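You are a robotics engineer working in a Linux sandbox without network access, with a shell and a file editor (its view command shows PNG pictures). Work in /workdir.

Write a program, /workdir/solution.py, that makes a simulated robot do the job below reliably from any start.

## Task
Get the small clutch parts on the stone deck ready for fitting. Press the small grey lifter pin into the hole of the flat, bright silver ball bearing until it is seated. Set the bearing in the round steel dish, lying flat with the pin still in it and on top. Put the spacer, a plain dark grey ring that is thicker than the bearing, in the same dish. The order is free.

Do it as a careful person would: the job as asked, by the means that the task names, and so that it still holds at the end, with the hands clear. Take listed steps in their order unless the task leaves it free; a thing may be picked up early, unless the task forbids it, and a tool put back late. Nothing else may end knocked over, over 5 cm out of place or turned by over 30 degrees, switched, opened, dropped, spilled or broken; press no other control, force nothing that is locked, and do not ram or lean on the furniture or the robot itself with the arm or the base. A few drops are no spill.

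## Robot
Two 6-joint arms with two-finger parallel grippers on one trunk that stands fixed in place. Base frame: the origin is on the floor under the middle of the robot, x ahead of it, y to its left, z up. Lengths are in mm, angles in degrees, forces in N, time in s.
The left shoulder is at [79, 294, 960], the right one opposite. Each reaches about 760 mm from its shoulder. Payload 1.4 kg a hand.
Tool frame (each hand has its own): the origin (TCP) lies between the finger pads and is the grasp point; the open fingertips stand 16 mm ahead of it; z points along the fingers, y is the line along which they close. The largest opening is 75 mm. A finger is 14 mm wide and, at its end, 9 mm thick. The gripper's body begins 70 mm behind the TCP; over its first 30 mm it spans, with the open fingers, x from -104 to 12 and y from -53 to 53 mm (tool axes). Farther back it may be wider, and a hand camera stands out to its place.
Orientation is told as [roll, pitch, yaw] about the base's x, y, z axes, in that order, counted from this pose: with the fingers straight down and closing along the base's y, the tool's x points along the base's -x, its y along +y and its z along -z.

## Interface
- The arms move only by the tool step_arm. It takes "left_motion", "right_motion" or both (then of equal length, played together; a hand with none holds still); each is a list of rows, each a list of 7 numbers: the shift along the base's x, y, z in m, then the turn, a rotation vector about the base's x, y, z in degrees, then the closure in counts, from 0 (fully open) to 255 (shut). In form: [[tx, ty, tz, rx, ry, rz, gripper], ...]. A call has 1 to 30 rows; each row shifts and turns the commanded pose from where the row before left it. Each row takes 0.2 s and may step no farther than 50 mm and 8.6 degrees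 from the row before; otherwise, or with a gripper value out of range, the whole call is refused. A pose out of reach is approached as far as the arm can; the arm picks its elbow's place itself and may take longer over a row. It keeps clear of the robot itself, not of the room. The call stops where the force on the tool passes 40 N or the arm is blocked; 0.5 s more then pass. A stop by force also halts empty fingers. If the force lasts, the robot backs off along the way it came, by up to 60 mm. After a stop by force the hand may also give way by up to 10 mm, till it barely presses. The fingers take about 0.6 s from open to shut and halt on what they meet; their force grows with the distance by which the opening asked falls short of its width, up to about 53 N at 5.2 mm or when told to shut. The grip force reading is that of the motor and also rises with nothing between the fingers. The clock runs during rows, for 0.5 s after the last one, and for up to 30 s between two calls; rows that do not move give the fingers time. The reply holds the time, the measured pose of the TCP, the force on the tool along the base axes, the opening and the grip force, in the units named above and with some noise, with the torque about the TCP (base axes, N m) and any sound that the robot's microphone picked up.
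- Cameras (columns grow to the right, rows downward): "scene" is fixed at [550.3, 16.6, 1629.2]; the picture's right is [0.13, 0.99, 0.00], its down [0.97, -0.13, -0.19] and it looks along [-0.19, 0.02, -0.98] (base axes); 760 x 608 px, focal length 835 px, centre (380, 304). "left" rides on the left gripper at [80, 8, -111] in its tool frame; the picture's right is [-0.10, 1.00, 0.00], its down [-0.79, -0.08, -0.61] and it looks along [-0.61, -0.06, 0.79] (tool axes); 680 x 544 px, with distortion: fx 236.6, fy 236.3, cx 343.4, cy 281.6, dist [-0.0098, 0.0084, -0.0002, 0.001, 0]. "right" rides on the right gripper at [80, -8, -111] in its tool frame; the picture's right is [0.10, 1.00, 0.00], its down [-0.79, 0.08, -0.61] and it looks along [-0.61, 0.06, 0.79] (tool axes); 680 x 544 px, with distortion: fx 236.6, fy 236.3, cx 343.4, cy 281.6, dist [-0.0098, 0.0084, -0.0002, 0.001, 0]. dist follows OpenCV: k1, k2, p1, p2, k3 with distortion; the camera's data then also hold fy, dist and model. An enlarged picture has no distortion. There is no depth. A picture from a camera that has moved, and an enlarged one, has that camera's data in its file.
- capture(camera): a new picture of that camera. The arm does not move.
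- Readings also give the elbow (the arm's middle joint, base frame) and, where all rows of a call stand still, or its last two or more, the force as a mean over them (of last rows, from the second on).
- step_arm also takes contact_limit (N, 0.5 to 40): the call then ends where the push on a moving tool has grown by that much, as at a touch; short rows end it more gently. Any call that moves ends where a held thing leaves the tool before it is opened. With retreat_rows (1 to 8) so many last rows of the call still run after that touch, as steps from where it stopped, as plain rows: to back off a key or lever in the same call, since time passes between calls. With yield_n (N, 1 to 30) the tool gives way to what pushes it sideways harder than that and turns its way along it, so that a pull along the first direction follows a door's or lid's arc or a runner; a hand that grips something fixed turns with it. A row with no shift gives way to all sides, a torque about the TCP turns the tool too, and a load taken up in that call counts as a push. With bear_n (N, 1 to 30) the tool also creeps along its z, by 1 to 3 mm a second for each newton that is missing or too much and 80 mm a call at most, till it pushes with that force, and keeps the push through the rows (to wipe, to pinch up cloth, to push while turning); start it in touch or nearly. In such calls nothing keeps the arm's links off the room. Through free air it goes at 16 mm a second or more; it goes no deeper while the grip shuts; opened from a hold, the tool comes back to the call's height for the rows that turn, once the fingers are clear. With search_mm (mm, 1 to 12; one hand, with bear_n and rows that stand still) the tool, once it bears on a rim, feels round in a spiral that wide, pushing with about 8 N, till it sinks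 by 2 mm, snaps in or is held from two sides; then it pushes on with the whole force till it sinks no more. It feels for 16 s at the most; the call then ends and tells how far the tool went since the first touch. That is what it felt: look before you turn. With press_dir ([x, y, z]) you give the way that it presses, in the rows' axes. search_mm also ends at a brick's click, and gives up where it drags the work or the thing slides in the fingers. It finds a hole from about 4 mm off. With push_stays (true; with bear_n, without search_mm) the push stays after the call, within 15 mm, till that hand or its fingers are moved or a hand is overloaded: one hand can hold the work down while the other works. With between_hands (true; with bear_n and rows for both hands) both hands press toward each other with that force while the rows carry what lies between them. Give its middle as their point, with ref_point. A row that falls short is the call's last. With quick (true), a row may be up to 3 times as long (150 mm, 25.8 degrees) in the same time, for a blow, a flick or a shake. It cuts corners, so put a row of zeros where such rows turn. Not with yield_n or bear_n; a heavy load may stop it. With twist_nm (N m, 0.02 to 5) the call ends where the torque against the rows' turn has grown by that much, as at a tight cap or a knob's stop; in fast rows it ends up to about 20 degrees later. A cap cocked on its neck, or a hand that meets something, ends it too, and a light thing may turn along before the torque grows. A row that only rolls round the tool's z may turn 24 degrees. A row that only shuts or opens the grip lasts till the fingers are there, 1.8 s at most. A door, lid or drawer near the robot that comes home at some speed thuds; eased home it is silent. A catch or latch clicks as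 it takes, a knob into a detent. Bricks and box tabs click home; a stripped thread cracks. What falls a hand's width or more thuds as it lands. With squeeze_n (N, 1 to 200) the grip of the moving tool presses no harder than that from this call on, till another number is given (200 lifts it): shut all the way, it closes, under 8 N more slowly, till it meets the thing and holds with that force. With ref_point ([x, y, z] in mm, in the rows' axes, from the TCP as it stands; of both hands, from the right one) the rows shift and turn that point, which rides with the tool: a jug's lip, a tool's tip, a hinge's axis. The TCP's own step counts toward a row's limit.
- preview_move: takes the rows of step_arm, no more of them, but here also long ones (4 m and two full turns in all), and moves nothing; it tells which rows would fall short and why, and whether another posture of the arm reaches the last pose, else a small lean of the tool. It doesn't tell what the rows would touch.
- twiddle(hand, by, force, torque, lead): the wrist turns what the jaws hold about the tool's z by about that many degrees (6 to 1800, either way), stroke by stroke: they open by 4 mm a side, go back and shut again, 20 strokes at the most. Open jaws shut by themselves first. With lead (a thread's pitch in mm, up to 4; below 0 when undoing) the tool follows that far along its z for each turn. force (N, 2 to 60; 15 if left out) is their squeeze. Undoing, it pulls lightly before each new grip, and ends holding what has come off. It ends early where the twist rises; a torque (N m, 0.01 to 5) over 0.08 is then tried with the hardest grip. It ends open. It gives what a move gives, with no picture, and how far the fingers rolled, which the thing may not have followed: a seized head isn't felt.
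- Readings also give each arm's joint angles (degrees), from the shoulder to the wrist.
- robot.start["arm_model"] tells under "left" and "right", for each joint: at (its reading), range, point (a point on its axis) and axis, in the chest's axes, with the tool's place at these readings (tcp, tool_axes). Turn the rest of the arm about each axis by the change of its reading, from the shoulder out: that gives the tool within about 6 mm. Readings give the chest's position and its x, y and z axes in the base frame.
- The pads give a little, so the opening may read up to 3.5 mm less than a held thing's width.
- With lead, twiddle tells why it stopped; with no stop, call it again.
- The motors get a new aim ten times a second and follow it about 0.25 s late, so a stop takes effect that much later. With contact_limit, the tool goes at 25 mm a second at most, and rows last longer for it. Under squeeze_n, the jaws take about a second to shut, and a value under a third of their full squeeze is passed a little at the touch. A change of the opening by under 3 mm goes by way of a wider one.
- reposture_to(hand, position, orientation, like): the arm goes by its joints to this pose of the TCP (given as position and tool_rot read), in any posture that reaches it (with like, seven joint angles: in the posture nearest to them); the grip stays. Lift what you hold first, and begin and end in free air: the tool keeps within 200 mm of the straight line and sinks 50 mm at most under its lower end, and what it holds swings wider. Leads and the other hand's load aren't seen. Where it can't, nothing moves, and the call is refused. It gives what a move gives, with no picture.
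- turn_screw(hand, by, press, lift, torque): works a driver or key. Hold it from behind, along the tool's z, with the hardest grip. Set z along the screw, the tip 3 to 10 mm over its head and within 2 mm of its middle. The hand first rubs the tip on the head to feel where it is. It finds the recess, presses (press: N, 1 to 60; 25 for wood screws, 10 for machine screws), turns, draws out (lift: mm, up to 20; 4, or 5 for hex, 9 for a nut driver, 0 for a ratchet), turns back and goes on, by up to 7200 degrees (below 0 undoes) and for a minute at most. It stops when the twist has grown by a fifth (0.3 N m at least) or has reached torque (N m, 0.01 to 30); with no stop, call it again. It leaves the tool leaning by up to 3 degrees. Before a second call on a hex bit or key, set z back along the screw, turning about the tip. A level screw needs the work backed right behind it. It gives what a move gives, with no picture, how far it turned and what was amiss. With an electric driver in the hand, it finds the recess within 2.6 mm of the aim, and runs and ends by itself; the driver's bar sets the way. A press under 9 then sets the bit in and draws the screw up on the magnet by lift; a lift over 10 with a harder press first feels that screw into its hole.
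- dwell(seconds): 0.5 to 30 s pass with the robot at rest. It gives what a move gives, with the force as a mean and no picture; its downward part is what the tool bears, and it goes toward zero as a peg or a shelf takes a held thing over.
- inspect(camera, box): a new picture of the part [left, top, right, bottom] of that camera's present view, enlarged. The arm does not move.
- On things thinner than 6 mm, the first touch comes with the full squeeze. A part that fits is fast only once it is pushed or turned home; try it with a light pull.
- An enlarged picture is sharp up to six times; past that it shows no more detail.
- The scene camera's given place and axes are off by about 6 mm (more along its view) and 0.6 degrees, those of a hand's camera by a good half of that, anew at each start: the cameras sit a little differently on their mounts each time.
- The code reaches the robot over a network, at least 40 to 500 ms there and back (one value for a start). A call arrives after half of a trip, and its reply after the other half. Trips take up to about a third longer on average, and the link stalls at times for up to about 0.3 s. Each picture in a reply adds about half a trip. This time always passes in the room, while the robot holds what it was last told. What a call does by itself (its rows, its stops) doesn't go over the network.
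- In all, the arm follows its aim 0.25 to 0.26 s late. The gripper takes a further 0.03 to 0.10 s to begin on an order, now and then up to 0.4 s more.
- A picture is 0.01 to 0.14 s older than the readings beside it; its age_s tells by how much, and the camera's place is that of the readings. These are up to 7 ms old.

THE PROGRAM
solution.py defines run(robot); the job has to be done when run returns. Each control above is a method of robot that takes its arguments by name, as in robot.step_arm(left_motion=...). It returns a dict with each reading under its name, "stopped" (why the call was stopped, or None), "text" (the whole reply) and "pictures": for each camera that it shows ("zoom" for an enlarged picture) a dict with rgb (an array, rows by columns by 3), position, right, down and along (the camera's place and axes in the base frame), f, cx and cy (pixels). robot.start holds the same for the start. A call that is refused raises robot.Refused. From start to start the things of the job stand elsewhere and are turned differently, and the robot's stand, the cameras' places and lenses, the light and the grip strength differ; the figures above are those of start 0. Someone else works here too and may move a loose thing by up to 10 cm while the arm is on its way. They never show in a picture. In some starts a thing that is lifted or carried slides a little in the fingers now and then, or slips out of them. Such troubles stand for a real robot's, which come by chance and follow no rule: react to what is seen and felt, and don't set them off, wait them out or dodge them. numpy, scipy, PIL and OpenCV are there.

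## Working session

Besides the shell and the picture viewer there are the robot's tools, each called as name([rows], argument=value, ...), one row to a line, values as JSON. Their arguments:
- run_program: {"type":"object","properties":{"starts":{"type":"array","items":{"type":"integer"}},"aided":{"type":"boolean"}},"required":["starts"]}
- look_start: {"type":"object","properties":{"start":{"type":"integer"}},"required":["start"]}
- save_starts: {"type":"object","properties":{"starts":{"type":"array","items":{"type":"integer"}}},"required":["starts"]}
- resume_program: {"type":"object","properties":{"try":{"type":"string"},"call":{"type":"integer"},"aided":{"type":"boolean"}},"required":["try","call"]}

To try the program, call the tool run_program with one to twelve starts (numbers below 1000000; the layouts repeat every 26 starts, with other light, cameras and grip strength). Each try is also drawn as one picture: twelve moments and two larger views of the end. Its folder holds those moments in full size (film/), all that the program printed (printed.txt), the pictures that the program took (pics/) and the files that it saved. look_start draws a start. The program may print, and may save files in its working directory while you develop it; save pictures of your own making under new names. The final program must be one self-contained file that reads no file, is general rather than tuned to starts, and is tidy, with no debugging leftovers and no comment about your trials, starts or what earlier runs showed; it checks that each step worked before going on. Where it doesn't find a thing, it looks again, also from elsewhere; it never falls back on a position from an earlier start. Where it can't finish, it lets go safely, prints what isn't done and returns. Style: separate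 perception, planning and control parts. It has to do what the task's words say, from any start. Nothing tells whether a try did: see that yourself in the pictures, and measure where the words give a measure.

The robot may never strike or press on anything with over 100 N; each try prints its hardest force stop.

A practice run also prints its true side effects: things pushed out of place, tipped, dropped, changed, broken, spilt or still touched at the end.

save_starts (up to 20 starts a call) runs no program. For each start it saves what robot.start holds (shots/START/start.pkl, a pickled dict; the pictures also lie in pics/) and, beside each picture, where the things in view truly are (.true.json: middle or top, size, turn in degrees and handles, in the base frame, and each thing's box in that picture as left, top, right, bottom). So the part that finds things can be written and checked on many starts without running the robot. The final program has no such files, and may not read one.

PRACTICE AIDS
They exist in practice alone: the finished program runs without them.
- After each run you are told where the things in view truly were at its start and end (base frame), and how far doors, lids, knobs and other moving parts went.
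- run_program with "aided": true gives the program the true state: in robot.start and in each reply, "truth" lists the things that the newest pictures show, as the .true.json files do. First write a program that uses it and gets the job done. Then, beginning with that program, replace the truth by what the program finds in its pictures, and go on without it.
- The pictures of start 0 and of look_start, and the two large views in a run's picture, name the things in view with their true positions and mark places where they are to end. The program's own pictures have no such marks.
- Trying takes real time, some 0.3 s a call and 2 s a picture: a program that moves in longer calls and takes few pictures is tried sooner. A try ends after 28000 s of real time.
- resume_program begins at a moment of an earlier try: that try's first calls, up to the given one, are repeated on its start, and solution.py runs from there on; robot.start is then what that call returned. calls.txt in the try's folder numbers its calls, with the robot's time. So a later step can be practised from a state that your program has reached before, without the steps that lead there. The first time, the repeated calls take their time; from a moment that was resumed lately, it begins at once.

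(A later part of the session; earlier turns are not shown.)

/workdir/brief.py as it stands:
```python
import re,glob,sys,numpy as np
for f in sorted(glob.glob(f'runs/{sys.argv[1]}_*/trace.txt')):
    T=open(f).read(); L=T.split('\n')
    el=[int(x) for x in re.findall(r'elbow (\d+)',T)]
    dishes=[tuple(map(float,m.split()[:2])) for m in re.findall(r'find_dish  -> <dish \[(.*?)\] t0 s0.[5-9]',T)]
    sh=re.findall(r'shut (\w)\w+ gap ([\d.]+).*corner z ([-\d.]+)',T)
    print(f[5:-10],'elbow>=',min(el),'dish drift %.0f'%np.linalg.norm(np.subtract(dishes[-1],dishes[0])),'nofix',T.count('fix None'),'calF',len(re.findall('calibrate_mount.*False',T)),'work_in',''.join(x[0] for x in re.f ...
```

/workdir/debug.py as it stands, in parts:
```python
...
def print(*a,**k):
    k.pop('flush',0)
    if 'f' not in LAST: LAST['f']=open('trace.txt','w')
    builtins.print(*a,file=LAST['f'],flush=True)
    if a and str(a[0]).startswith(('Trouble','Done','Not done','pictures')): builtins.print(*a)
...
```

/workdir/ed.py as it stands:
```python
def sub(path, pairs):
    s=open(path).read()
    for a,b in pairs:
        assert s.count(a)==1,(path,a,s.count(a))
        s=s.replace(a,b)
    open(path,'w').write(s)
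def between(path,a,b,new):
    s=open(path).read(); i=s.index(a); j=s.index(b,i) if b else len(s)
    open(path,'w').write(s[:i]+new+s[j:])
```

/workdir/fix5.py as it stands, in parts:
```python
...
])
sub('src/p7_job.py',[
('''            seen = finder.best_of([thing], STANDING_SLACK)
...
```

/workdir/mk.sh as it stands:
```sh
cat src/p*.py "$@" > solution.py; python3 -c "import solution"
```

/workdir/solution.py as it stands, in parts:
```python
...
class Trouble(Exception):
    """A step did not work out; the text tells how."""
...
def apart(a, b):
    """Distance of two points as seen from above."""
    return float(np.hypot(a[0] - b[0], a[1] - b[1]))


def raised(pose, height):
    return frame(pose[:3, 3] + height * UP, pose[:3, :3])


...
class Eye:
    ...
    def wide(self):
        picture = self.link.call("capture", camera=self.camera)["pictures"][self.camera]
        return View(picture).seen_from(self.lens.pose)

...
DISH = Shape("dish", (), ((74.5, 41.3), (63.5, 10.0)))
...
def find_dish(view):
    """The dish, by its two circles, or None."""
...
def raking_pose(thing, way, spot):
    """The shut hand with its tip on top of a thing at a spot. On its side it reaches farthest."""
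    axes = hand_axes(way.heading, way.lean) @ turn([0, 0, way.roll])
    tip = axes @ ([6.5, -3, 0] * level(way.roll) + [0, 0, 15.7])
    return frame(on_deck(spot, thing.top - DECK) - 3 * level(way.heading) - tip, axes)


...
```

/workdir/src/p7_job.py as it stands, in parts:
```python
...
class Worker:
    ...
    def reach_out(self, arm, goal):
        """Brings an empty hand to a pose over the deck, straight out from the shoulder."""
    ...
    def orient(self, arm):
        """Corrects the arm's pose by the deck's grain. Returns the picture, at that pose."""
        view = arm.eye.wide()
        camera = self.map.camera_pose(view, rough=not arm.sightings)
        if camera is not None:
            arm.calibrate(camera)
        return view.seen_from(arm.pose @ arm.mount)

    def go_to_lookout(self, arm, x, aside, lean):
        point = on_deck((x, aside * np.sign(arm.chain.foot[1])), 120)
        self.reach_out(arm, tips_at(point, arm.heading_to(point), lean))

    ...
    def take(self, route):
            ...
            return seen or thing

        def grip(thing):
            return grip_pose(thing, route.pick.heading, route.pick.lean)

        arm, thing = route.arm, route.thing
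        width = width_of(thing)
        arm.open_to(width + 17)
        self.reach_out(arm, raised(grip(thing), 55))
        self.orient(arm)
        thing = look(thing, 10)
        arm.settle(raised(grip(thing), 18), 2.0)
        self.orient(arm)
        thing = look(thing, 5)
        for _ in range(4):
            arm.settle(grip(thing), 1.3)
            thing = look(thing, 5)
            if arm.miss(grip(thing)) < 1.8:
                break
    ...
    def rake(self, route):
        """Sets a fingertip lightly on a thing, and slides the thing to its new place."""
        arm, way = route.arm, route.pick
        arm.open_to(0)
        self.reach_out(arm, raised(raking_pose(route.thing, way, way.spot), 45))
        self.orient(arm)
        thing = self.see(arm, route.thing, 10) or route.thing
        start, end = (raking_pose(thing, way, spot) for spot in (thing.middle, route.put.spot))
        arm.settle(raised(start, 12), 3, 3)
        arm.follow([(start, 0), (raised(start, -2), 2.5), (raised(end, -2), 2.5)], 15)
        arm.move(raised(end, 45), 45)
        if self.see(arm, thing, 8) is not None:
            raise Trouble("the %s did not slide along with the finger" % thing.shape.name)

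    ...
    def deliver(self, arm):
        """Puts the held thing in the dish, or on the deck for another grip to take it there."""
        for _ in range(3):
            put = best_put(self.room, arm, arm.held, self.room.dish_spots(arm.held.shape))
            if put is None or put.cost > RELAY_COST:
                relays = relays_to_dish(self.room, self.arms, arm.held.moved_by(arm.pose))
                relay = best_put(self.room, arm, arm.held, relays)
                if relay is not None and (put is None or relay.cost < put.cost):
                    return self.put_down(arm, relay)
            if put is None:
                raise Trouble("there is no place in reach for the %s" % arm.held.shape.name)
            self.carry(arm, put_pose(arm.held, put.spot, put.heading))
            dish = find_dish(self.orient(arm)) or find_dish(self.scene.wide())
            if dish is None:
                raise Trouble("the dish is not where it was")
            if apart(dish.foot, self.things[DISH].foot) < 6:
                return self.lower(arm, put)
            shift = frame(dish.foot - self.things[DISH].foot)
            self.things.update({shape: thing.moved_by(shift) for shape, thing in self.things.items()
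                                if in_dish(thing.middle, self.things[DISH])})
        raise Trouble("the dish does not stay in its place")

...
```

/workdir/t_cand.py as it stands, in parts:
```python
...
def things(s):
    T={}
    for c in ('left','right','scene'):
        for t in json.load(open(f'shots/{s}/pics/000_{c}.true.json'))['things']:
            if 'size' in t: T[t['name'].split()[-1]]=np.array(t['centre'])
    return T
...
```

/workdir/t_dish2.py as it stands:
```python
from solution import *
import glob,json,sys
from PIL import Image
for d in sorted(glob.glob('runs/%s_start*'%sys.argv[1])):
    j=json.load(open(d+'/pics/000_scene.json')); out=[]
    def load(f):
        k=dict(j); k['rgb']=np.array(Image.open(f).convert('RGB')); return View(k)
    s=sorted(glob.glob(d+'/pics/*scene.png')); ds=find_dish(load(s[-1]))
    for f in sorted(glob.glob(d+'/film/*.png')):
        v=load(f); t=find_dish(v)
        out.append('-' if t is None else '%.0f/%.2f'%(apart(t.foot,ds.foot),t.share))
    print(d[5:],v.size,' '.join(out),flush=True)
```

```bash
cd /workdir && export OMP_NUM_THREADS=1 OPENBLAS_NUM_THREADS=1 && python3 - <<'E'
from PIL import Image; import numpy as np,glob
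a=np.array(Image.open(sorted(glob.glob('runs/042_start165/film/*.png'))[3]).convert('RGB')); c=np.nonzero(a.sum(axis=(0,2))>3000)[0]; print(c.min(),c.max())
E
sed -i "s|k=dict(j); k\['rgb'\]=np.array(Image.open(f).convert('RGB')); return View(k)|k=dict(j); im=Image.open(f).convert('RGB'); im=im.crop((70,0,570,400)).resize((760,608),Image.BICUBIC) if im.size==(640,400) else im; k['rgb']=np.array(im); return View(k)|" t_dish2.py
(python3 t_dish2.py 042 > d1.txt &); python3 t_dish2.py 043 > d2.txt; sleep 10; cat d1.txt d2.txt
```

```text
70 569
042_start165 [760 608] 2/0.60 8/0.27 4/0.50 4/0.52 4/0.51 18/0.25 4/0.51 2/0.60 4/0.51 2/0.58 4/0.32 2/0.59
042_start166 [760 608] 0/0.62 1/0.36 0/0.60 0/0.60 0/0.60 - 0/0.58 0/0.58 0/0.58 0/0.60 1/0.32 0/0.62
042_start167 [760 608] 1/0.69 1/0.25 0/0.61 0/0.61 0/0.61 0/0.61 2/0.39 0/0.61 0/0.61 0/0.61 0/0.61 0/0.72
042_start168 [760 608] 0/0.70 0/0.64 0/0.62 1/0.50 0/0.57 0/0.38 0/0.63 0/0.63 0/0.63 0/0.71 1/0.40 0/0.71
042_start169 [760 608] 0/0.72 1/0.65 1/0.65 1/0.65 1/0.66 1/0.66 1/0.65 1/0.65 1/0.65 1/0.65 1/0.40 0/0.72
042_start170 [760 608] 0/0.39 1/0.70 1/0.66 1/0.66 1/0.67 1/0.67 1/0.68 - 1/0.67 1/0.67 1/0.66 1/0.74
042_start171 [760 608] 1/0.53 1/0.68 0/0.64 0/0.66 0/0.66 - 0/0.65 0/0.65 0/0.64 0/0.67 1/0.35 0/0.74
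042_start172 [760 608] 0/0.62 1/0.45 1/0.55 1/0.56 0/0.62 - 1/0.43 1/0.55 1/0.56 1/0.56 1/0.41 0/0.63
042_start173 [760 608] 0/0.72 0/0.66 0/0.64 2/0.48 0/0.65 1/0.36 0/0.72 0/0.65 0/0.65 0/0.72 0/0.54 0/0.72
042_start174 [760 608] 0/0.69 - 0/0.59 - - 0/0.37 0/0.59 0/0.59 0/0.60 0/0.68 0/0.36 0/0.68
042_start175 [760 608] 0/0.76 1/0.31 0/0.69 0/0.68 0/0.69 0/0.50 0/0.76 0/0.69 0/0.68 0/0.75 0/0.26 0/0.75
042_start176 [760 608] 0/0.73 1/0.65 1/0.65 1/0.53 1/0.58 1/0.65 1/0.64 2/0.37 1/0.65 1/0.65 1/0.66 0/0.72
043_start177 [760 608] 0/0.51 0/0.45 1/0.66 1/0.56 1/0.55 1/0.56 1/0.56 1/0.55 1/0.56 1/0.55 2/0.39 1/0.66
043_start178 [760 608] 0/0.74 1/0.66 1/0.32 1/0.66 2/0.60 2/0.29 1/0.66 1/0.67 1/0.66 - 1/0.51 0/0.73
043_start179 [760 608] 1/0.68 1/0.60 1/0.64 1/0.64 1/0.65 1/0.65 1/0.64 1/0.41 1/0.64 1/0.64 1/0.66 1/0.68
043_start180 [760 608] 0/0.65 - 1/0.59 - 1/0.27 2/0.32 0/0.64 1/0.60 1/0.59 0/0.64 2/0.28 0/0.64
043_start181 [760 608] 0/0.68 0/0.62 0/0.64 0/0.63 1/0.64 1/0.35 0/0.69 0/0.63 1/0.63 1/0.63 0/0.43 0/0.69
043_start182 [760 608] 0/0.70 1/0.66 1/0.63 1/0.69 1/0.69 - 1/0.63 1/0.64 1/0.63 0/0.70 - 0/0.71
043_start183 [760 608] 0/0.70 0/0.42 1/0.62 1/0.63 1/0.62 0/0.69 1/0.62 1/0.62 1/0.62 1/0.62 1/0.39 0/0.69
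043_start184 [760 608] 1/0.63 1/0.32 1/0.61 1/0.60 1/0.61 1/0.29 0/0.67 1/0.61 1/0.60 0/0.67 1/0.33 1/0.68
043_start185 [760 608] 0/0.69 1/0.39 0/0.64 0/0.64 0/0.65 4/0.34 0/0.64 0/0.65 0/0.64 0/0.69 0/0.64 0/0.68
043_start186 [760 608] 91/0.65 90/0.50 90/0.52 90/0.52 90/0.58 3/0.49 4/0.30 3/0.46 2/0.53 3/0.47 3/0.46 2/0.52
043_start187 [760 608] 0/0.63 - 0/0.62 0/0.63 0/0.63 0/0.63 0/0.63 0/0.56 0/0.69 0/0.63 0/0.65 0/0.70
043_start188 [760 608] 1/0.62 2/0.58 2/0.57 0/0.33 2/0.58 0/0.33 4/0.35 1/0.63 2/0.58 2/0.58 2/0.57 1/0.62
```

```bash
cd /workdir && export OMP_NUM_THREADS=1 OPENBLAS_NUM_THREADS=1 && cp -r src old/src_043 && python3 - <<'E'
from ed import sub
sub('src/p7_job.py',[
('''    def go_to_lookout(self, arm, x, aside, lean):''','''    def sight_dish(self, arm):
        """Corrects the arm's pose, and gives the dish if its camera or the scene's shows it."""
        return find_dish(self.orient(arm)) or find_dish(self.scene.wide())

    def arrive(self, arm, goal):
        """Reaches out over a part, and makes sure that the dish has not been moved meanwhile."""
        self.reach_out(arm, goal)
        dish = self.sight_dish(arm)
        if dish is not None and 25 < apart(dish.foot, self.things[DISH].foot) < 130:
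            raise Trouble("the dish is not where it was")

    def go_to_lookout(self, arm, x, aside, lean):'''),
('''        self.reach_out(arm, raised(grip(thing), 55))
        self.orient(arm)
''','''        self.arrive(arm, raised(grip(thing), 55))
'''),
('''        self.reach_out(arm, raised(raking_pose(route.thing, way, way.spot), 45))
        self.orient(arm)
''','''        self.arrive(arm, raised(raking_pose(route.thing, way, way.spot), 45))
'''),
('''            dish = find_dish(self.orient(arm)) or find_dish(self.scene.wide())
''','''            dish = self.sight_dish(arm)
''')])
E
sh mk.sh; awk 'length>100' solution.py; sh mk.sh debug.py
```

```text
(no output)
```

run_program(starts=[189,190,191,192,193,194,195,196,197,198,199,200])

```text
start 189: the program ran to its end; ended at 329 s after 152 calls; force stops 0; side effects: none; picture: runs/044_start189/film.png
truly, at the start (base frame, mm): clutch release bearing middle [446.0, 38.0, 724.0], turned -120.0 degrees; steel parts dish middle [501.0, 264.0, 741.0], turned 137.0 degrees; spacer ring middle [581.0, -74.0, 727.0], turned 106.0 degrees; clutch lifter pin middle [540.0, -130.0, 731.0], turned -90.0 degrees
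truly, at the end (base frame, mm): clutch release bearing middle [483.0, 276.0, 738.0], turned -87.0 degrees; steel parts dish middle [501.0, 264.0, 741.0], turned 137.0 degrees; spacer ring middle [527.0, 265.0, 741.0], turned 138.0 degrees; clutch lifter pin middle [483.0, 276.0, 746.0], turned -39.0 degrees; rag middle [490.0, -689.0, 727.0]; low stool middle [764.0, -375.0, 800.0], turned -90.0 degrees
Done: the bearing with its pin, and the spacer, are in the dish.
pictures 69 real 578

start 190: the program ran to its end; ended at 315 s after 156 calls; force stops 0; side effects: none; picture: runs/044_start190/film.png
truly, at the start (base frame, mm): clutch release bearing middle [581.0, -16.0, 724.0], turned -149.0 degrees; steel parts dish middle [546.0, 98.0, 741.0], turned -89.0 degrees; spacer ring middle [654.0, 27.0, 727.0], turned 156.0 degrees; clutch lifter pin middle [590.0, -180.0, 731.0], turned -90.0 degrees
truly, at the end (base frame, mm): clutch release bearing middle [526.0, 87.0, 738.0], turned -140.0 degrees; steel parts dish middle [546.0, 98.0, 741.0], turned -89.0 degrees; spacer ring middle [572.0, 98.0, 741.0], turned 38.0 degrees; clutch lifter pin middle [526.0, 87.0, 746.0], turned -63.0 degrees
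Trouble: the left arm was stopped: stopped in row 12 (left hand): the held thing left the tool; the commanded pose is now the measured one.
Done: the bearing with its pin, and the spacer, are in the dish.
pictures 79 real 578

start 191: the program ran to its end; ended at 311 s after 170 calls; force stops 0; side effects: none; picture: runs/044_start191/film.png
truly, at the start (base frame, mm): clutch release bearing middle [581.0, -138.0, 724.0], turned -8.0 degrees; steel parts dish middle [534.0, 123.0, 741.0], turned -73.0 degrees; spacer ring middle [653.0, -112.0, 727.0], turned 150.0 degrees; rag middle [490.0, -689.0, 727.0]; 9 mm T-wrench middle [686.0, -665.0, 727.0], turned 155.0 degrees; clutch lifter pin middle [540.0, -130.0, 731.0], turned -90.0 degrees
truly, at the end (base frame, mm): clutch release bearing middle [560.0, 124.0, 738.0], turned 26.0 degrees; steel parts dish middle [534.0, 123.0, 741.0], turned -73.0 degrees; spacer ring middle [505.0, 107.0, 741.0], turned 147.0 degrees; clutch lifter pin middle [560.0, 124.0, 746.0], turned -58.0 degrees; rag middle [490.0, -689.0, 727.0]; low stool middle [764.0, -375.0, 800.0], turned -90.0 degrees
Trouble: the spacer is not where it was.
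Done: the bearing with its pin, and the spacer, are in the dish.
pictures 82 real 645

start 192: the program ran to its end; ended at 252 s after 144 calls; force stops 0; side effects: none; picture: runs/044_start192/film.png
truly, at the start (base frame, mm): clutch release bearing middle [511.0, -179.0, 724.0], turned 30.0 degrees; steel parts dish middle [590.0, 119.0, 741.0], turned -71.0 degrees; spacer ring middle [535.0, -77.0, 727.0], turned -47.0 degrees
truly, at the end (base frame, mm): clutch release bearing middle [571.0, 129.0, 738.0], turned 65.0 degrees; steel parts dish middle [590.0, 119.0, 741.0], turned -71.0 degrees; spacer ring middle [615.0, 118.0, 741.0], turned -17.0 degrees; clutch lifter pin middle [571.0, 129.0, 746.0], turned -53.0 degrees
Done: the bearing with its pin, and the spacer, are in the dish.
pictures 67 real 519

start 193: the program ran to its end; ended at 254 s after 133 calls; force stops 0; side effects: none; picture: runs/044_start193/film.png
truly, at the start (base frame, mm): clutch release bearing middle [434.0, -138.0, 724.0], turned 147.0 degrees; steel parts dish middle [488.0, 148.0, 741.0], turned -95.0 degrees; spacer ring middle [578.0, -191.0, 727.0], turned 174.0 degrees; rag middle [440.0, -739.0, 727.0]; driver chuck middle [494.0, -830.0, 870.0], turned to 0.0 degrees (shut 0.0, open 360.0); clutch lifter pin middle [490.0, -180.0, 731.0], turned -90.0 degrees
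truly, at the end (base frame, mm): clutch release bearing middle [514.0, 149.0, 738.0], turned 178.0 degrees; steel parts dish middle [488.0, 148.0, 741.0], turned -95.0 degrees; spacer ring middle [469.0, 138.0, 741.0], turned -149.0 degrees; clutch lifter pin middle [514.0, 149.0, 746.0], turned -42.0 degrees; low stool middle [714.0, -425.0, 800.0], turned -90.0 degrees
truly, parts that move: driver chuck turns from 0 (shut) to 360 (open) degrees: 0 at the start, 0 to 0 on the way, 0 at the end
Done: the bearing with its pin, and the spacer, are in the dish.
pictures 60 real 489

start 194: the program ran to its end; ended at 322 s after 141 calls; force stops 0; side effects: none; picture: runs/044_start194/film.png
truly, at the start (base frame, mm): clutch release bearing middle [473.0, -5.0, 724.0], turned 12.0 degrees; steel parts dish middle [489.0, 239.0, 741.0], turned -89.0 degrees; spacer ring middle [671.0, 93.0, 727.0], turned 176.0 degrees; clutch lifter pin middle [540.0, -130.0, 731.0], turned -90.0 degrees
truly, at the end (base frame, mm): clutch release bearing middle [469.0, 252.0, 738.0], turned 41.0 degrees; steel parts dish middle [489.0, 239.0, 741.0], turned -89.0 degrees; spacer ring middle [513.0, 238.0, 741.0], turned 172.0 degrees; clutch lifter pin middle [469.0, 252.0, 746.0], turned -45.0 degrees; rag middle [490.0, -689.0, 727.0]; low stool middle [764.0, -375.0, 800.0], turned -90.0 degrees
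Done: the bearing with its pin, and the spacer, are in the dish.
pictures 60 real 550

start 195: the program ran to its end; ended at 278 s after 151 calls; force stops 0; side effects: none; picture: runs/044_start195/film.png
truly, at the start (base frame, mm): clutch release bearing middle [562.0, 54.0, 724.0], turned 126.0 degrees; steel parts dish middle [555.0, 233.0, 741.0], turned -10.0 degrees; spacer ring middle [603.0, -24.0, 727.0], turned -39.0 degrees; clutch lifter pin middle [590.0, -80.0, 731.0], turned -90.0 degrees
truly, at the end (base frame, mm): clutch release bearing middle [534.0, 244.0, 738.0], turned 148.0 degrees; steel parts dish middle [555.0, 233.0, 741.0], turned -10.0 degrees; spacer ring middle [579.0, 234.0, 741.0], turned -8.0 degrees; clutch lifter pin middle [534.0, 244.0, 746.0], turned -56.0 degrees; rag middle [540.0, -639.0, 727.0]
Done: the bearing with its pin, and the spacer, are in the dish.
pictures 60 real 527

start 196: the program ran to its end; ended at 420 s after 196 calls; force stops 0; side effects: none; picture: runs/044_start196/film.png
truly, at the start (base frame, mm): clutch release bearing middle [560.0, 77.0, 724.0], turned -107.0 degrees; steel parts dish middle [487.0, 266.0, 741.0], turned -103.0 degrees; spacer ring middle [600.0, -124.0, 727.0], turned 141.0 degrees; clutch lifter pin middle [540.0, -130.0, 731.0], turned -90.0 degrees
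truly, at the end (base frame, mm): clutch release bearing middle [468.0, 278.0, 738.0], turned -84.0 degrees; steel parts dish middle [487.0, 266.0, 741.0], turned -103.0 degrees; spacer ring middle [512.0, 267.0, 741.0], turned -124.0 degrees; clutch lifter pin middle [468.0, 278.0, 746.0], turned -52.0 degrees; rag middle [491.0, -689.0, 727.0]; low stool middle [764.0, -375.0, 800.0], turned -90.0 degrees
Trouble: the spacer is not where it was.
Done: the bearing with its pin, and the spacer, are in the dish.
pictures 88 real 727

start 197: the program ran to its end; ended at 293 s after 138 calls; force stops 0; side effects: none; picture: runs/044_start197/film.png
truly, at the start (base frame, mm): clutch release bearing middle [434.0, -171.0, 724.0], turned -51.0 degrees; steel parts dish middle [459.0, 288.0, 741.0], turned -8.0 degrees; spacer ring middle [416.0, 4.0, 727.0], turned 160.0 degrees; rag middle [441.0, -689.0, 727.0]; driver chuck middle [495.0, -779.0, 870.0], turned to 0.0 degrees (shut 0.0, open 360.0); low stool middle [714.0, -375.0, 800.0], turned -90.0 degrees; 9 mm T-wrench middle [637.0, -664.0, 727.0], turned 155.0 degrees; driver trigger middle [468.0, -824.0, 831.0], slid to -0.0 (shut 0.0, open 7.0); clutch lifter pin middle [490.0, -130.0, 731.0], turned -90.0 degrees; cordless driver middle [460.0, -837.0, 808.0], turned 59.0 degrees
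truly, at the end (base frame, mm): clutch release bearing middle [441.0, 301.0, 738.0], turned 8.0 degrees; steel parts dish middle [459.0, 288.0, 741.0], turned -8.0 degrees; spacer ring middle [484.0, 288.0, 741.0], turned -161.0 degrees; clutch lifter pin middle [441.0, 301.0, 746.0], turned -33.0 degrees; low stool middle [714.0, -375.0, 800.0], turned -90.0 degrees; rag middle [441.0, -689.0, 727.0]
truly, parts that move: driver chuck turns from 0 (shut) to 360 (open) degrees: 0 at the start, 0 to 0 on the way, 0 at the end; driver trigger slides from 0 (shut) to 7 (open) mm: -0 at the start, -0 to -0 on the way, -0 at the end
Done: the bearing with its pin, and the spacer, are in the dish.
pictures 62 real 544

start 198: the program ran to its end; ended at 247 s after 137 calls; force stops 0; side effects: none; picture: runs/044_start198/film.png
truly, at the start (base frame, mm): clutch release bearing middle [446.0, -157.0, 724.0], turned 35.0 degrees; steel parts dish middle [502.0, 114.0, 741.0], turned 60.0 degrees; spacer ring middle [507.0, -106.0, 727.0], turned -100.0 degrees; clutch lifter pin middle [490.0, -180.0, 731.0], turned -90.0 degrees
truly, at the end (base frame, mm): clutch release bearing middle [527.0, 113.0, 738.0], turned 69.0 degrees; steel parts dish middle [502.0, 114.0, 741.0], turned 60.0 degrees; spacer ring middle [481.0, 100.0, 741.0], turned -76.0 degrees; clutch lifter pin middle [527.0, 113.0, 746.0], turned -50.0 degrees; low stool middle [714.0, -425.0, 800.0], turned -90.0 degrees
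Done: the bearing with its pin, and the spacer, are in the dish.
pictures 59 real 489

start 199: the program ran to its end; ended at 393 s after 197 calls; force stops 0; side effects: none; picture: runs/044_start199/film.png
truly, at the start (base frame, mm): clutch release bearing middle [473.0, -49.0, 724.0], turned 78.0 degrees; steel parts dish middle [561.0, 154.0, 741.0], turned 33.0 degrees; spacer ring middle [648.0, -13.0, 727.0], turned -96.0 degrees; rag middle [490.0, -639.0, 727.0]; driver chuck middle [544.0, -730.0, 870.0], turned to 0.0 degrees (shut 0.0, open 360.0); clutch lifter pin middle [540.0, -80.0, 731.0], turned -90.0 degrees; 9 mm T-wrench middle [686.0, -615.0, 727.0], turned 155.0 degrees
truly, at the end (base frame, mm): clutch release bearing middle [561.0, 178.0, 738.0], turned 106.0 degrees; steel parts dish middle [561.0, 154.0, 741.0], turned 33.0 degrees; spacer ring middle [537.0, 138.0, 741.0], turned -77.0 degrees; clutch lifter pin middle [561.0, 178.0, 746.0], turned -55.0 degrees; rag middle [490.0, -639.0, 727.0]; driver chuck middle [544.0, -730.0, 870.0], turned to 0.0 degrees (shut 0.0, open 360.0); low stool middle [764.0, -325.0, 800.0], turned -90.0 degrees
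truly, parts that move: driver chuck turns from 0 (shut) to 360 (open) degrees: 0 at the start, 0 to 0 on the way, 0 at the end
Trouble: the spacer is not where it was.
Trouble: the right arm was stopped: stopped in row 15 (right hand): the held thing left the tool; the commanded pose is now the measured one.
Done: the bearing with its pin, and the spacer, are in the dish.
pictures 87 real 741

start 200: the program ran to its end; ended at 283 s after 150 calls; force stops 0; side effects: none; picture: runs/044_start200/film.png
truly, at the start (base frame, mm): clutch release bearing middle [494.0, -151.0, 724.0], turned -104.0 degrees; steel parts dish middle [521.0, 217.0, 741.0], turned -127.0 degrees; spacer ring middle [570.0, 13.0, 727.0], turned -140.0 degrees; rag middle [491.0, -689.0, 727.0]; driver chuck middle [545.0, -779.0, 870.0], turned to 0.0 degrees (shut 0.0, open 360.0)
truly, at the end (base frame, mm): clutch release bearing middle [500.0, 230.0, 738.0], turned -59.0 degrees; steel parts dish middle [521.0, 217.0, 741.0], turned -127.0 degrees; spacer ring middle [545.0, 217.0, 741.0], turned -131.0 degrees; clutch lifter pin middle [500.0, 230.0, 746.0], turned -54.0 degrees; rag middle [491.0, -689.0, 727.0]; low stool middle [764.0, -375.0, 800.0], turned -90.0 degrees
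truly, parts that move: driver chuck turns from 0 (shut) to 360 (open) degrees: 0 at the start, 0 to 0 on the way, 0 at the end
Done: the bearing with its pin, and the spacer, are in the dish.
pictures 60 real 526
```

```bash
cd /workdir && python3 brief.py 043; python3 brief.py 044; grep -H "rake\|set_aside\|find_again\|True -> <" runs/04[234]_*/trace.txt | cut -c6-190; echo; grep -H -o "F \[[^]]*\]" runs/04[234]_*/trace.txt | python3 -c "
import sys,re,collections,numpy as np
M=collections.defaultdict(float)
for l in sys.stdin:
    k,v=l.split(':F '); M[k]=max(M[k],np.linalg.norm(eval(v)))
print(sorted(round(v) for v in M.values()))"
```

```text
043_start177 elbow>= 51 dish drift 0 nofix 0 calF 0 work_in T shuts r28.9@4.9 r6.3@13.2 l6.2@13.9
043_start178 elbow>= 62 dish drift 0 nofix 0 calF 0 work_in T shuts r28.4@3.8 r6.0@12.0 l6.4@12.8
043_start179 elbow>= 44 dish drift 0 nofix 3 calF 0 work_in T shuts r28.5@3.3 l28.6@2.9 r6.5@11.7 l6.0@12.6
043_start180 elbow>= 51 dish drift 0 nofix 1 calF 0 work_in T shuts l27.9@3.3 r6.3@11.0 l6.4@12.4
043_start181 elbow>= 56 dish drift 0 nofix 3 calF 0 work_in T shuts l28.2@4.2 r6.1@13.5 l6.4@13.8
043_start182 elbow>= 59 dish drift 0 nofix 2 calF 0 work_in T shuts l25.3@3.9 r6.4@13.4 l6.5@13.7
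043_start183 elbow>= 54 dish drift 0 nofix 0 calF 0 work_in T shuts r28.0@3.0 l28.5@3.6 r6.4@12.1 l6.1@12.6
043_start184 elbow>= 50 dish drift 0 nofix 0 calF 0 work_in T shuts r27.4@4.6 r6.1@12.9 l6.4@13.4
043_start185 elbow>= 53 dish drift 0 nofix 0 calF 0 work_in T shuts l24.6@2.7 r6.2@12.0 l6.4@13.6
043_start186 elbow>= 41 dish drift 91 nofix 1 calF 0 work_in T shuts r24.8@5.6 l25.0@4.3 r6.1@11.6 l6.6@13.4
043_start187 elbow>= 41 dish drift 0 nofix 0 calF 0 work_in T shuts r25.0@2.2 l25.2@3.7 r6.5@13.5 l6.4@12.1
043_start188 elbow>= 42 dish drift 0 nofix 2 calF 0 work_in T shuts l28.3@3.0 r6.1@9.6 l6.5@11.8
044_start189 elbow>= 52 dish drift 0 nofix 1 calF 0 work_in T shuts l28.6@3.4 r6.1@13.5 l6.3@13.3
044_start190 elbow>= 44 dish drift 0 nofix 4 calF 0 work_in T shuts l25.0@5.4 l25.1@3.8 r6.3@12.0
044_start191 elbow>= 49 dish drift 0 nofix 0 calF 0 work_in T shuts r25.0@4.8 r5.9@11.9 l5.9@13.2
044_start192 elbow>= 49 dish drift 0 nofix 1 calF 0 work_in T shuts l25.1@3.3 r6.6@12.3 l6.2@12.7
044_start193 elbow>= 54 dish drift 0 nofix 0 calF 0 work_in T shuts r28.1@3.3 r6.2@12.4 l6.6@13.0
044_start194 elbow>= 49 dish drift 0 nofix 2 calF 0 work_in T shuts l24.7@6.3 r6.1@13.1 l6.5@15.2
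044_start195 elbow>= 44 dish drift 0 nofix 1 calF 0 work_in T shuts l25.1@4.6 r6.4@11.5 l6.4@13.4
044_start196 elbow>= 55 dish drift 0 nofix 0 calF 0 work_in T shuts r28.3@4.1 l25.2@4.5 r5.9@12.1 l6.9@14.8
044_start197 elbow>= 70 dish drift 0 nofix 0 calF 0 work_in T shuts l28.1@4.6 r6.3@11.9 l6.1@12.8
044_start198 elbow>= 53 dish drift 0 nofix 0 calF 0 work_in T shuts r25.1@4.1 r6.0@11.3 l6.5@13.5
044_start199 elbow>= 44 dish drift 0 nofix 0 calF 0 work_in T shuts r27.5@4.0 r25.0@4.1 r6.7@11.1 l6.6@11.0
044_start200 elbow>= 48 dish drift 0 nofix 0 calF 0 work_in T shuts l25.0@2.5 r6.3@10.8 l6.6@11.1
042_start165/trace.txt: 159.9 find_again right bearing
042_start165/trace.txt: 159.9    recognise [ 663.1 -125.8  720. ] True -> <bearing [ 661.1 -122.2  733.9] t89 s0.11> #20
043_start185/trace.txt:  99.8    recognise [604.  235.8 734. ] True -> <pin [602.9 216.3 747. ] t116 s0.10> #14
043_start186/trace.txt:  42.6 rake R(c64 right <spacer [719.9 -13.5 720.1] t0 s0.91> [c47 [719.9 -13.5 720. ] h23 l55 r90] [c16 [689.9 -65.5 720. ] h240 lNone r0])
044_start189/trace.txt: 245.2    recognise [535.3 286.6 734. ] True -> <bearing with t [526.1 269.2 749.7] t124 s0.23> #34
044_start190/trace.txt: 187.0    recognise [572.7  92.7 734. ] True -> <spacer [576.1  95.9 742.4] t47 s0.44> #39
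044_start190/trace.txt: 304.1    recognise [572.7  92.7 734. ] True -> <spacer [576.   96.  742.3] t47 s0.43> #60
044_start192/trace.txt: 106.1    recognise [604.6 139.  734. ] True -> <pin [606.2 119.1 747. ] t119 s0.12> #21

[7, 8, 8, 8, 8, 8, 8, 8, 8, 8, 8, 8, 9, 9, 9, 9, 9, 9, 9, 9, 9, 9, 9, 9, 9, 10, 10, 10, 10, 11, 11, 11, 11, 12, 13, 17]
```

run_program(starts=[201,202,203,204,205,206,207,208,209,210,211,212])

```text
start 201: the program ran to its end; ended at 285 s after 138 calls; force stops 0; side effects: none; picture: runs/045_start201/film.png
truly, at the start (base frame, mm): clutch release bearing middle [409.0, -135.0, 724.0], turned 126.0 degrees; steel parts dish middle [563.0, 144.0, 741.0], turned -178.0 degrees; spacer ring middle [583.0, -159.0, 727.0], turned 163.0 degrees; clutch lifter pin middle [490.0, -180.0, 731.0], turned -90.0 degrees
truly, at the end (base frame, mm): clutch release bearing middle [564.0, 167.0, 738.0], turned 163.0 degrees; steel parts dish middle [563.0, 144.0, 741.0], turned -178.0 degrees; spacer ring middle [549.0, 122.0, 741.0], turned -122.0 degrees; clutch lifter pin middle [564.0, 167.0, 746.0], turned -42.0 degrees; low stool middle [714.0, -425.0, 800.0], turned -90.0 degrees
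Done: the bearing with its pin, and the spacer, are in the dish.
pictures 59 real 492

start 202: the program ran to its end; ended at 450 s after 178 calls; force stops 0; side effects: none; picture: runs/045_start202/film.png
truly, at the start (base frame, mm): clutch release bearing middle [684.0, -135.0, 724.0], turned -33.0 degrees; steel parts dish middle [631.0, 112.0, 741.0], turned 170.0 degrees; spacer ring middle [643.0, -4.0, 727.0], turned 165.0 degrees; rag middle [540.0, -739.0, 727.0]; clutch lifter pin middle [590.0, -180.0, 731.0], turned -90.0 degrees
truly, at the end (base frame, mm): clutch release bearing middle [619.0, 91.0, 738.0], turned -4.0 degrees; steel parts dish middle [631.0, 112.0, 741.0], turned 170.0 degrees; spacer ring middle [620.0, 132.0, 741.0], turned -174.0 degrees; clutch lifter pin middle [619.0, 91.0, 746.0], turned -58.0 degrees
Done: the bearing with its pin, and the spacer, are in the dish.
pictures 75 real 742

start 203: the program ran to its end; ended at 245 s after 140 calls; force stops 0; side effects: none; picture: runs/045_start203/film.png
truly, at the start (base frame, mm): clutch release bearing middle [448.0, -99.0, 724.0], turned -63.0 degrees; steel parts dish middle [478.0, 182.0, 741.0], turned 124.0 degrees; spacer ring middle [533.0, -127.0, 727.0], turned 109.0 degrees; rag middle [440.0, -689.0, 727.0]; clutch lifter pin middle [490.0, -130.0, 731.0], turned -90.0 degrees; driver chuck middle [494.0, -780.0, 870.0], turned to 0.0 degrees (shut 0.0, open 360.0); driver trigger middle [468.0, -824.0, 831.0], slid to -0.0 (shut 0.0, open 7.0)
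truly, at the end (base frame, mm): clutch release bearing middle [501.0, 196.0, 738.0], turned -28.0 degrees; steel parts dish middle [478.0, 182.0, 741.0], turned 124.0 degrees; spacer ring middle [465.0, 162.0, 741.0], turned 137.0 degrees; clutch lifter pin middle [501.0, 196.0, 746.0], turned -48.0 degrees; low stool middle [714.0, -375.0, 800.0], turned -90.0 degrees; rag middle [440.0, -689.0, 727.0]
truly, parts that move: driver chuck turns from 0 (shut) to 360 (open) degrees: 0 at the start, 0 to 0 on the way, 0 at the end; driver trigger slides from 0 (shut) to 7 (open) mm: -0 at the start, -0 to -0 on the way, -0 at the end
Done: the bearing with its pin, and the spacer, are in the dish.
pictures 62 real 471

start 204: the program ran to its end; ended at 331 s after 181 calls; force stops 0; side effects: none; picture: runs/045_start204/film.png
truly, at the start (base frame, mm): clutch release bearing middle [487.0, -196.0, 724.0], turned -1.0 degrees; steel parts dish middle [495.0, 68.0, 741.0], turned 167.0 degrees; spacer ring middle [594.0, -67.0, 727.0], turned -56.0 degrees; rag middle [490.0, -739.0, 727.0]; clutch lifter pin middle [540.0, -180.0, 731.0], turned -90.0 degrees
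truly, at the end (base frame, mm): clutch release bearing middle [511.0, 90.0, 738.0], turned 41.0 degrees; steel parts dish middle [495.0, 68.0, 741.0], turned 167.0 degrees; spacer ring middle [484.0, 51.0, 741.0], turned -40.0 degrees; clutch lifter pin middle [511.0, 90.0, 746.0], turned -48.0 degrees; low stool middle [764.0, -425.0, 800.0], turned -90.0 degrees
Done: the bearing with its pin, and the spacer, are in the dish.
pictures 93 real 591

start 205: the program ran to its end; ended at 392 s after 175 calls; force stops 0; side effects: none; picture: runs/045_start205/film.png
truly, at the start (base frame, mm): clutch release bearing middle [536.0, -56.0, 724.0], turned -73.0 degrees; steel parts dish middle [620.0, 110.0, 741.0], turned 116.0 degrees; spacer ring middle [606.0, -23.0, 727.0], turned 117.0 degrees; clutch lifter pin middle [590.0, -180.0, 731.0], turned -90.0 degrees
truly, at the end (base frame, mm): clutch release bearing middle [626.0, 86.0, 738.0], turned -52.0 degrees; steel parts dish middle [620.0, 110.0, 741.0], turned 116.0 degrees; spacer ring middle [611.0, 130.0, 741.0], turned 139.0 degrees; clutch lifter pin middle [626.0, 86.0, 746.0], turned -55.0 degrees
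Trouble: the spacer is not where it was.
Done: the bearing with its pin, and the spacer, are in the dish.
pictures 75 real 611

start 206: the program ran to its end; ended at 276 s after 148 calls; force stops 0; side effects: none; picture: runs/045_start206/film.png
truly, at the start (base frame, mm): clutch release bearing middle [464.0, 48.0, 724.0], turned -126.0 degrees; steel parts dish middle [502.0, 257.0, 741.0], turned -82.0 degrees; spacer ring middle [622.0, 87.0, 727.0], turned -74.0 degrees; rag middle [490.0, -689.0, 727.0]; driver chuck middle [544.0, -780.0, 870.0], turned to 0.0 degrees (shut 0.0, open 360.0); driver trigger middle [518.0, -824.0, 831.0], slid to -0.0 (shut 0.0, open 7.0); 9 mm T-wrench middle [686.0, -665.0, 727.0], turned 155.0 degrees; cordless driver middle [510.0, -837.0, 808.0], turned 59.0 degrees; low stool middle [764.0, -375.0, 800.0], turned -90.0 degrees; clutch lifter pin middle [540.0, -130.0, 731.0], turned -90.0 degrees
truly, at the end (base frame, mm): clutch release bearing middle [485.0, 270.0, 738.0], turned -99.0 degrees; steel parts dish middle [502.0, 257.0, 741.0], turned -82.0 degrees; spacer ring middle [527.0, 258.0, 741.0], turned -89.0 degrees; clutch lifter pin middle [485.0, 270.0, 746.0], turned -42.0 degrees; rag middle [490.0, -689.0, 727.0]; low stool middle [764.0, -375.0, 800.0], turned -90.0 degrees
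truly, parts that move: driver chuck turns from 0 (shut) to 360 (open) degrees: 0 at the start, 0 to 0 on the way, 0 at the end; driver trigger slides from 0 (shut) to 7 (open) mm: -0 at the start, -0 to -0 on the way, -0 at the end
Done: the bearing with its pin, and the spacer, are in the dish.
pictures 60 real 466

start 207: the program ran to its end; ended at 280 s after 140 calls; force stops 0; side effects: none; picture: runs/045_start207/film.png
truly, at the start (base frame, mm): clutch release bearing middle [449.0, -13.0, 724.0], turned 145.0 degrees; steel parts dish middle [544.0, 155.0, 741.0], turned -36.0 degrees; spacer ring middle [513.0, -84.0, 727.0], turned 101.0 degrees; clutch lifter pin middle [490.0, -180.0, 731.0], turned -90.0 degrees; low stool middle [714.0, -425.0, 800.0], turned -90.0 degrees
truly, at the end (base frame, mm): clutch release bearing middle [524.0, 167.0, 738.0], turned 168.0 degrees; steel parts dish middle [544.0, 155.0, 741.0], turned -36.0 degrees; spacer ring middle [570.0, 156.0, 741.0], turned 125.0 degrees; clutch lifter pin middle [524.0, 167.0, 746.0], turned -43.0 degrees; low stool middle [714.0, -425.0, 800.0], turned -90.0 degrees
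Done: the bearing with its pin, and the spacer, are in the dish.
pictures 63 real 480

start 208: the program ran to its end; ended at 296 s after 194 calls; force stops 0; side effects: none; picture: runs/045_start208/film.png
truly, at the start (base frame, mm): clutch release bearing middle [460.0, -123.0, 724.0], turned -48.0 degrees; steel parts dish middle [523.0, 166.0, 741.0], turned -120.0 degrees; spacer ring middle [566.0, 5.0, 727.0], turned -31.0 degrees; rag middle [490.0, -689.0, 727.0]; clutch lifter pin middle [540.0, -130.0, 731.0], turned -90.0 degrees; driver chuck middle [544.0, -780.0, 870.0], turned to 0.0 degrees (shut 0.0, open 360.0)
truly, at the end (base frame, mm): clutch release bearing middle [510.0, 179.0, 738.0], turned -11.0 degrees; steel parts dish middle [523.0, 166.0, 741.0], turned -120.0 degrees; spacer ring middle [553.0, 166.0, 741.0], turned -50.0 degrees; clutch lifter pin middle [510.0, 179.0, 746.0], turned -51.0 degrees; rag middle [490.0, -689.0, 727.0]; low stool middle [764.0, -375.0, 800.0], turned -90.0 degrees
truly, parts that move: driver chuck turns from 0 (shut) to 360 (open) degrees: 0 at the start, 0 to 0 on the way, 0 at the end
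Trouble: the spacer is not where it was.
Done: the bearing with its pin, and the spacer, are in the dish.
pictures 107 real 568

start 209: the program ran to its end; ended at 308 s after 168 calls; force stops 0; side effects: none; picture: runs/045_start209/film.png
truly, at the start (base frame, mm): clutch release bearing middle [543.0, 22.0, 724.0], turned 73.0 degrees; steel parts dish middle [574.0, 180.0, 741.0], turned 59.0 degrees; spacer ring middle [641.0, -33.0, 727.0], turned 41.0 degrees; clutch lifter pin middle [540.0, -180.0, 731.0], turned -90.0 degrees
truly, at the end (base frame, mm): clutch release bearing middle [554.0, 192.0, 738.0], turned 95.0 degrees; steel parts dish middle [574.0, 180.0, 741.0], turned 59.0 degrees; spacer ring middle [599.0, 180.0, 741.0], turned 46.0 degrees; clutch lifter pin middle [554.0, 192.0, 746.0], turned -50.0 degrees; low stool middle [764.0, -425.0, 800.0], turned -90.0 degrees
Done: the bearing with its pin, and the spacer, are in the dish.
pictures 72 real 551

start 210: the program ran to its end; ended at 1924 s after 928 calls; force stops 0; side effects: spacer on the floor; picture: runs/045_start210/film.png
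truly, at the start (base frame, mm): clutch release bearing middle [555.0, -182.0, 724.0], turned -68.0 degrees; steel parts dish middle [576.0, 130.0, 741.0], turned -91.0 degrees; spacer ring middle [658.0, -107.0, 727.0], turned -56.0 degrees; clutch lifter pin middle [590.0, -130.0, 731.0], turned -90.0 degrees; rag middle [540.0, -689.0, 727.0]
truly, at the end (base frame, mm): clutch release bearing middle [578.0, 153.0, 738.0], turned -30.0 degrees; steel parts dish middle [576.0, 130.0, 741.0], turned -91.0 degrees; spacer ring middle [268.0, 271.0, 7.0], turned 78.0 degrees; clutch lifter pin middle [578.0, 154.0, 746.0], turned -50.0 degrees
Trouble: the right arm was stopped: stopped in row 17 (right hand): the held thing left the tool; the commanded pose is now the measured one.
Trouble: the spacer is not to be found.
Trouble: the spacer is not to be found.
Trouble: the spacer is not to be found.
Trouble: the spacer is not to be found.
Trouble: the spacer is not to be found.
Not done: the spacer is not seen in the dish.
pictures 598 real 2825

start 211: the program ran to its end; ended at 259 s after 146 calls; force stops 0; side effects: none; picture: runs/045_start211/film.png
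truly, at the start (base frame, mm): clutch release bearing middle [568.0, -66.0, 724.0], turned 96.0 degrees; steel parts dish middle [577.0, 228.0, 741.0], turned -59.0 degrees; spacer ring middle [539.0, -2.0, 727.0], turned 40.0 degrees; rag middle [541.0, -689.0, 727.0]
truly, at the end (base frame, mm): clutch release bearing middle [555.0, 240.0, 738.0], turned 132.0 degrees; steel parts dish middle [577.0, 228.0, 741.0], turned -59.0 degrees; spacer ring middle [602.0, 229.0, 741.0], turned 53.0 degrees; clutch lifter pin middle [555.0, 240.0, 746.0], turned -47.0 degrees
Done: the bearing with its pin, and the spacer, are in the dish.
pictures 59 real 478

start 212: the program ran to its end; ended at 423 s after 195 calls; force stops 0; side effects: none; picture: runs/045_start212/film.png
truly, at the start (base frame, mm): clutch release bearing middle [531.0, -145.0, 724.0], turned -136.0 degrees; steel parts dish middle [569.0, 28.0, 741.0], turned 173.0 degrees; spacer ring middle [715.0, -13.0, 727.0], turned 24.0 degrees; clutch lifter pin middle [590.0, -130.0, 731.0], turned -90.0 degrees
truly, at the end (base frame, mm): clutch release bearing middle [592.0, 15.0, 738.0], turned -116.0 degrees; steel parts dish middle [569.0, 28.0, 741.0], turned 173.0 degrees; spacer ring middle [551.0, 38.0, 741.0], turned 32.0 degrees
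Done: the bearing with its pin, and the spacer, are in the dish.
pictures 80 real 686
```

```bash
cd /workdir; grep -v "recognise.*s\(-\)\?0\.[0-3]\|  fix " runs/045_start210/trace.txt | cut -c1-175 | head -60; cat t_slip.py; grep -n "left the tool" -B3 -A3 runs/045_start210/calls.txt | cut -c1-260 | head -30
```

```text
   0.0 survey 
   8.8       open_to left 50 gap 50.0 at [335.2 349.2 950.8] corner z 213.9
  17.7    calibrate_mount left 0.9 -> True 
  22.5       open_to right 50 gap 50.0 at [ 335.5 -349.4  951. ] corner z 214.0
  38.3    calibrate_mount right 0.9 -> True 
  47.4    find_dish  -> <dish [568. 123. 720.] t0 s0.56> 
  47.4    recognise [ 547.9 -186.3  720. ] False -> <bearing [ 545.8 -186.4  719.9] t0 s0.87> #0
  47.4    recognise [ 642.3 -113.7  720. ] False -> <spacer [ 648.  -111.8  719.9] t0 s0.86> #1
  47.4    recognise [ 580.7 -135.6  720. ] False -> <pin [ 580.8 -134.7  720. ] t0 s0.80> #2
  47.4 take R(c50 right <spacer [ 648.  -111.8  719.9] t0 s0.86> [c0 [ 648.  -111.8  719.9] h18 l42 r0] [c6 [547.2 111.  734. ] h40 lNone r0])
  60.4       open_to right 47 gap 46.9 at [ 334.7 -347.3  945.8] corner z 208.9
  70.2    find_dish  -> None 
  70.2    find_dish  -> <dish [568. 123. 720.] t0 s0.56> 
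  70.2    see right <spacer [ 648.  -111.8  719.9] t0 s0.86> 10 -> <spacer [ 648.9 -111.8  719.6] t0 s0.95> #3
  78.2          miss [0.5 0.3 2.2] sag [ 0  1  1 -4 -1 -1] elbow 65 F [0.9, 0.4, 2.1]
  80.5          miss [0.2 1.7 1.5] sag [ 1  2  1 -4  0 -1] elbow 65 F [-0.5, -0.7, 1.4]
  82.8          miss [0.9 0.5 0.1] sag [ 0  3  1 -4  1 -1] elbow 65 F [-1.7, -1.2, 2.2]
  82.8    see right <spacer [ 648.9 -111.8  719.6] t0 s0.95> 5 -> <spacer [ 649.2 -111.5  719.5] t0 s0.93> #4
  87.5          miss [-0.8  0.1 -0.7] sag [ 0  3  0 -1  1 -1] elbow 65 F [-2.8, -0.6, 2.5]
  87.5    see right <spacer [ 649.2 -111.5  719.5] t0 s0.93> 5 -> <spacer [ 649.2 -111.9  719.6] t0 s0.78> #5
  91.4       shut right gap 25.0 moved [ 0.8  0.  -0.1] corner z 2.7
  91.4       held spacer d [-1.3  0.1  0.9 -0.2 -0.   0.2] lean 41.7 s0.72
  91.4 deliver right
 103.0     !! right heard: thud
 103.0     !! right stopped in row 17 (right hand): the held thing left the tool; the commanded pose is now the measured one
Trouble: the right arm was stopped: stopped in row 17 (right hand): the held thing left the tool; the commanded pose is now the measured one.
 105.1       open_to right 16 gap 16.0 at [567.7  47.5 808.5] corner z 72.5
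 105.1 survey 
 113.0    find_dish  -> <dish [568. 123. 720.] t0 s0.56> 
 113.0    recognise [ 547.9 -186.3  720. ] False -> <bearing [ 545.8 -186.4  719.9] t0 s0.86> #7
 113.0    recognise [ 581.7 -136.6  720. ] False -> <pin [ 580.8 -134.7  720. ] t0 s0.78> #8
 131.6       open_to right 75 gap 74.7 at [ 336.9 -351.3  950.4] corner z 213.5
 161.2       open_to left 75 gap 75.0 at [336.8 349.  947.7] corner z 210.8
 201.9       open_to right 75 gap 74.7 at [ 336.9 -350.3  948.4] corner z 211.4
 238.4       open_to left 75 gap 75.0 at [334.1 347.3 947.4] corner z 210.5
 276.7       open_to right 75 gap 74.7 at [ 336.3 -349.4  949.6] corner z 212.7
 289.7    recognise [ 588.7 -121.1  720. ] False -> <pin [ 581.5 -134.6  720. ] t0 s0.69> #98
 309.4       open_to left 75 gap 75.0 at [336.8 348.3 949.9] corner z 213.0
 322.4 take R(c0 right <pin [ 580.8 -134.7  720. ] t0 s0.78> [c0 [ 580.8 -134.7  720. ] h18 l22 r0] [c0 [ 545.8 -186.4  720.9] h13 lNone r0])
 348.9       open_to right 25 gap 24.6 at [ 335.5 -348.9  948.9] corner z 212.0
 363.4    find_dish  -> None 
 363.4    find_dish  -> <dish [568. 123. 720.] t0 s0.56> 
 363.4    see right <pin [ 580.8 -134.7  720. ] t0 s0.78> 10 -> <pin [ 581.1 -134.8  720.1] t0 s0.86> #132
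 371.6          miss [-4.5 -1.3 -2.6] sag [ 6  3  1 -1  2  2] elbow 58 F [-6.5, -2.7, 1.8]
 373.8          miss [2.7 2.  2.8] sag [ 5  4 -2 -3  1  2] elbow 57 F [-1.1, -1.4, 0.4]
 376.1          miss [-1.6  0.1 -1.6] sag [ 5  4  0 -2  1  2] elbow 58 F [0.9, -0.3, 0.7]
 378.4          miss [0.3 0.5 0.7] sag [ 4  4 -1 -2  0  3] elbow 58 F [-3.7, -1.1, -1.0]
 378.4    see right <pin [ 581.1 -134.8  720.1] t0 s0.86> 5 -> <pin [ 580.5 -134.8  719.9] t0 s0.88> #133
 382.9          miss [0.3 0.6 1.7] sag [ 4  4 -1 -2  0  3] elbow 59 F [-0.8, -0.6, 2.3]
 385.2          miss [-0.4  0.2 -0.4] sag [ 4  5 -2 -1  0  2] elbow 59 F [-5.4, -2.3, 1.0]
 385.2    see right <pin [ 580.5 -134.8  719.9] t0 s0.88> 5 -> <pin [ 580.3 -135.2  719.5] t0 s0.89> #134
 388.9       shut right gap 6.1 moved [ 0.3  0.  -1.1] corner z 10.5
 388.9       held pin d [-0.6  0.  -0.6 -0.2  0.1  0.1] lean 22.0 s0.77
 388.9 fit_pin right
 397.2       held pin d [-0.2 -0.  -0.1  0.1 -1.1 -0. ] lean 20.9 s0.76
 397.2    see right <bearing [ 545.8 -186.4  719.9] t0 s0.86> 8 -> <bearing [ 546.3 -186.1  719.4] t0 s1.00> #137
 404.2          miss [ 0.4 -0.3  1.6] sag [ 3 -1  0 -3  0  1] elbow 93 F [4.0, 1.7, -1.7]
 406.5          miss [-0.6  0.1  0.7] sag [ 3  0  0 -3  0  1] elbow 94 F [-1.5, 0.1, 1.2]
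 406.5    see right <bearing [ 546.3 -186.1  719.4] t0 s1.00> 6 -> <bearing [ 545.6 -185.3  718.7] t0 s0.93> #138
 419.7       pushed 4 foot [ 541.  -187.3  722.6] miss [-3.3 -1.8 -2.1 -0.   0.6 -0.1] F [-4.4, -0.1, 4.3]
import re,glob,numpy as np
for f in sorted(glob.glob('runs/0[23]*_*/trace.txt')):
    L=open(f).read().split('\n')
    for i,l in enumerate(L):
        if '!!' in l and 'left the tool' in l:
            if not any('shut' in x for x in L[:i]): continue
            tk=[x for x in L[:i] if ' take ' in x][-1:]
            sh=[x for x in L[:i] if 'shut' in x][-1]
            se=[x for x in L[:i] if '  see ' in x and '-> <' in x][-1]
            op=[x for x in L[i:] if 'open_to' in x][0]
            nx=[x for x in L[i:] if ' take ' in x][:1]
            p=np.array(re.search(r'-> <.*?\[(.*?)\]',se).group(1).split(),float)
            m=re.search(r'<(\w+).*?\[(.*?)\] t(\d+)',nx[0]) if nx else None
            hl=re.search(r'h(-?\d+) l(-?\d+)',tk[0]).groups() if tk else None
            d=None
            if m:
                q=np.array(m.group(2).split(),float)-p; h=np.radians(float(hl[0])); d=(m.group(1),round(q[0]*np.cos(h)+q[1]*np.sin(h)),round(-q[0]*np.sin(h)+q[1]*np.cos(h)),'t'+m.group(3))
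            print(f[5:-10],re.search(r'row \d+',l).group(),hl,re.search(r'gap [\d.]+',sh).group(),'cz',sh.split()[-1],'-> cz',op.split()[-1],p,d)
```

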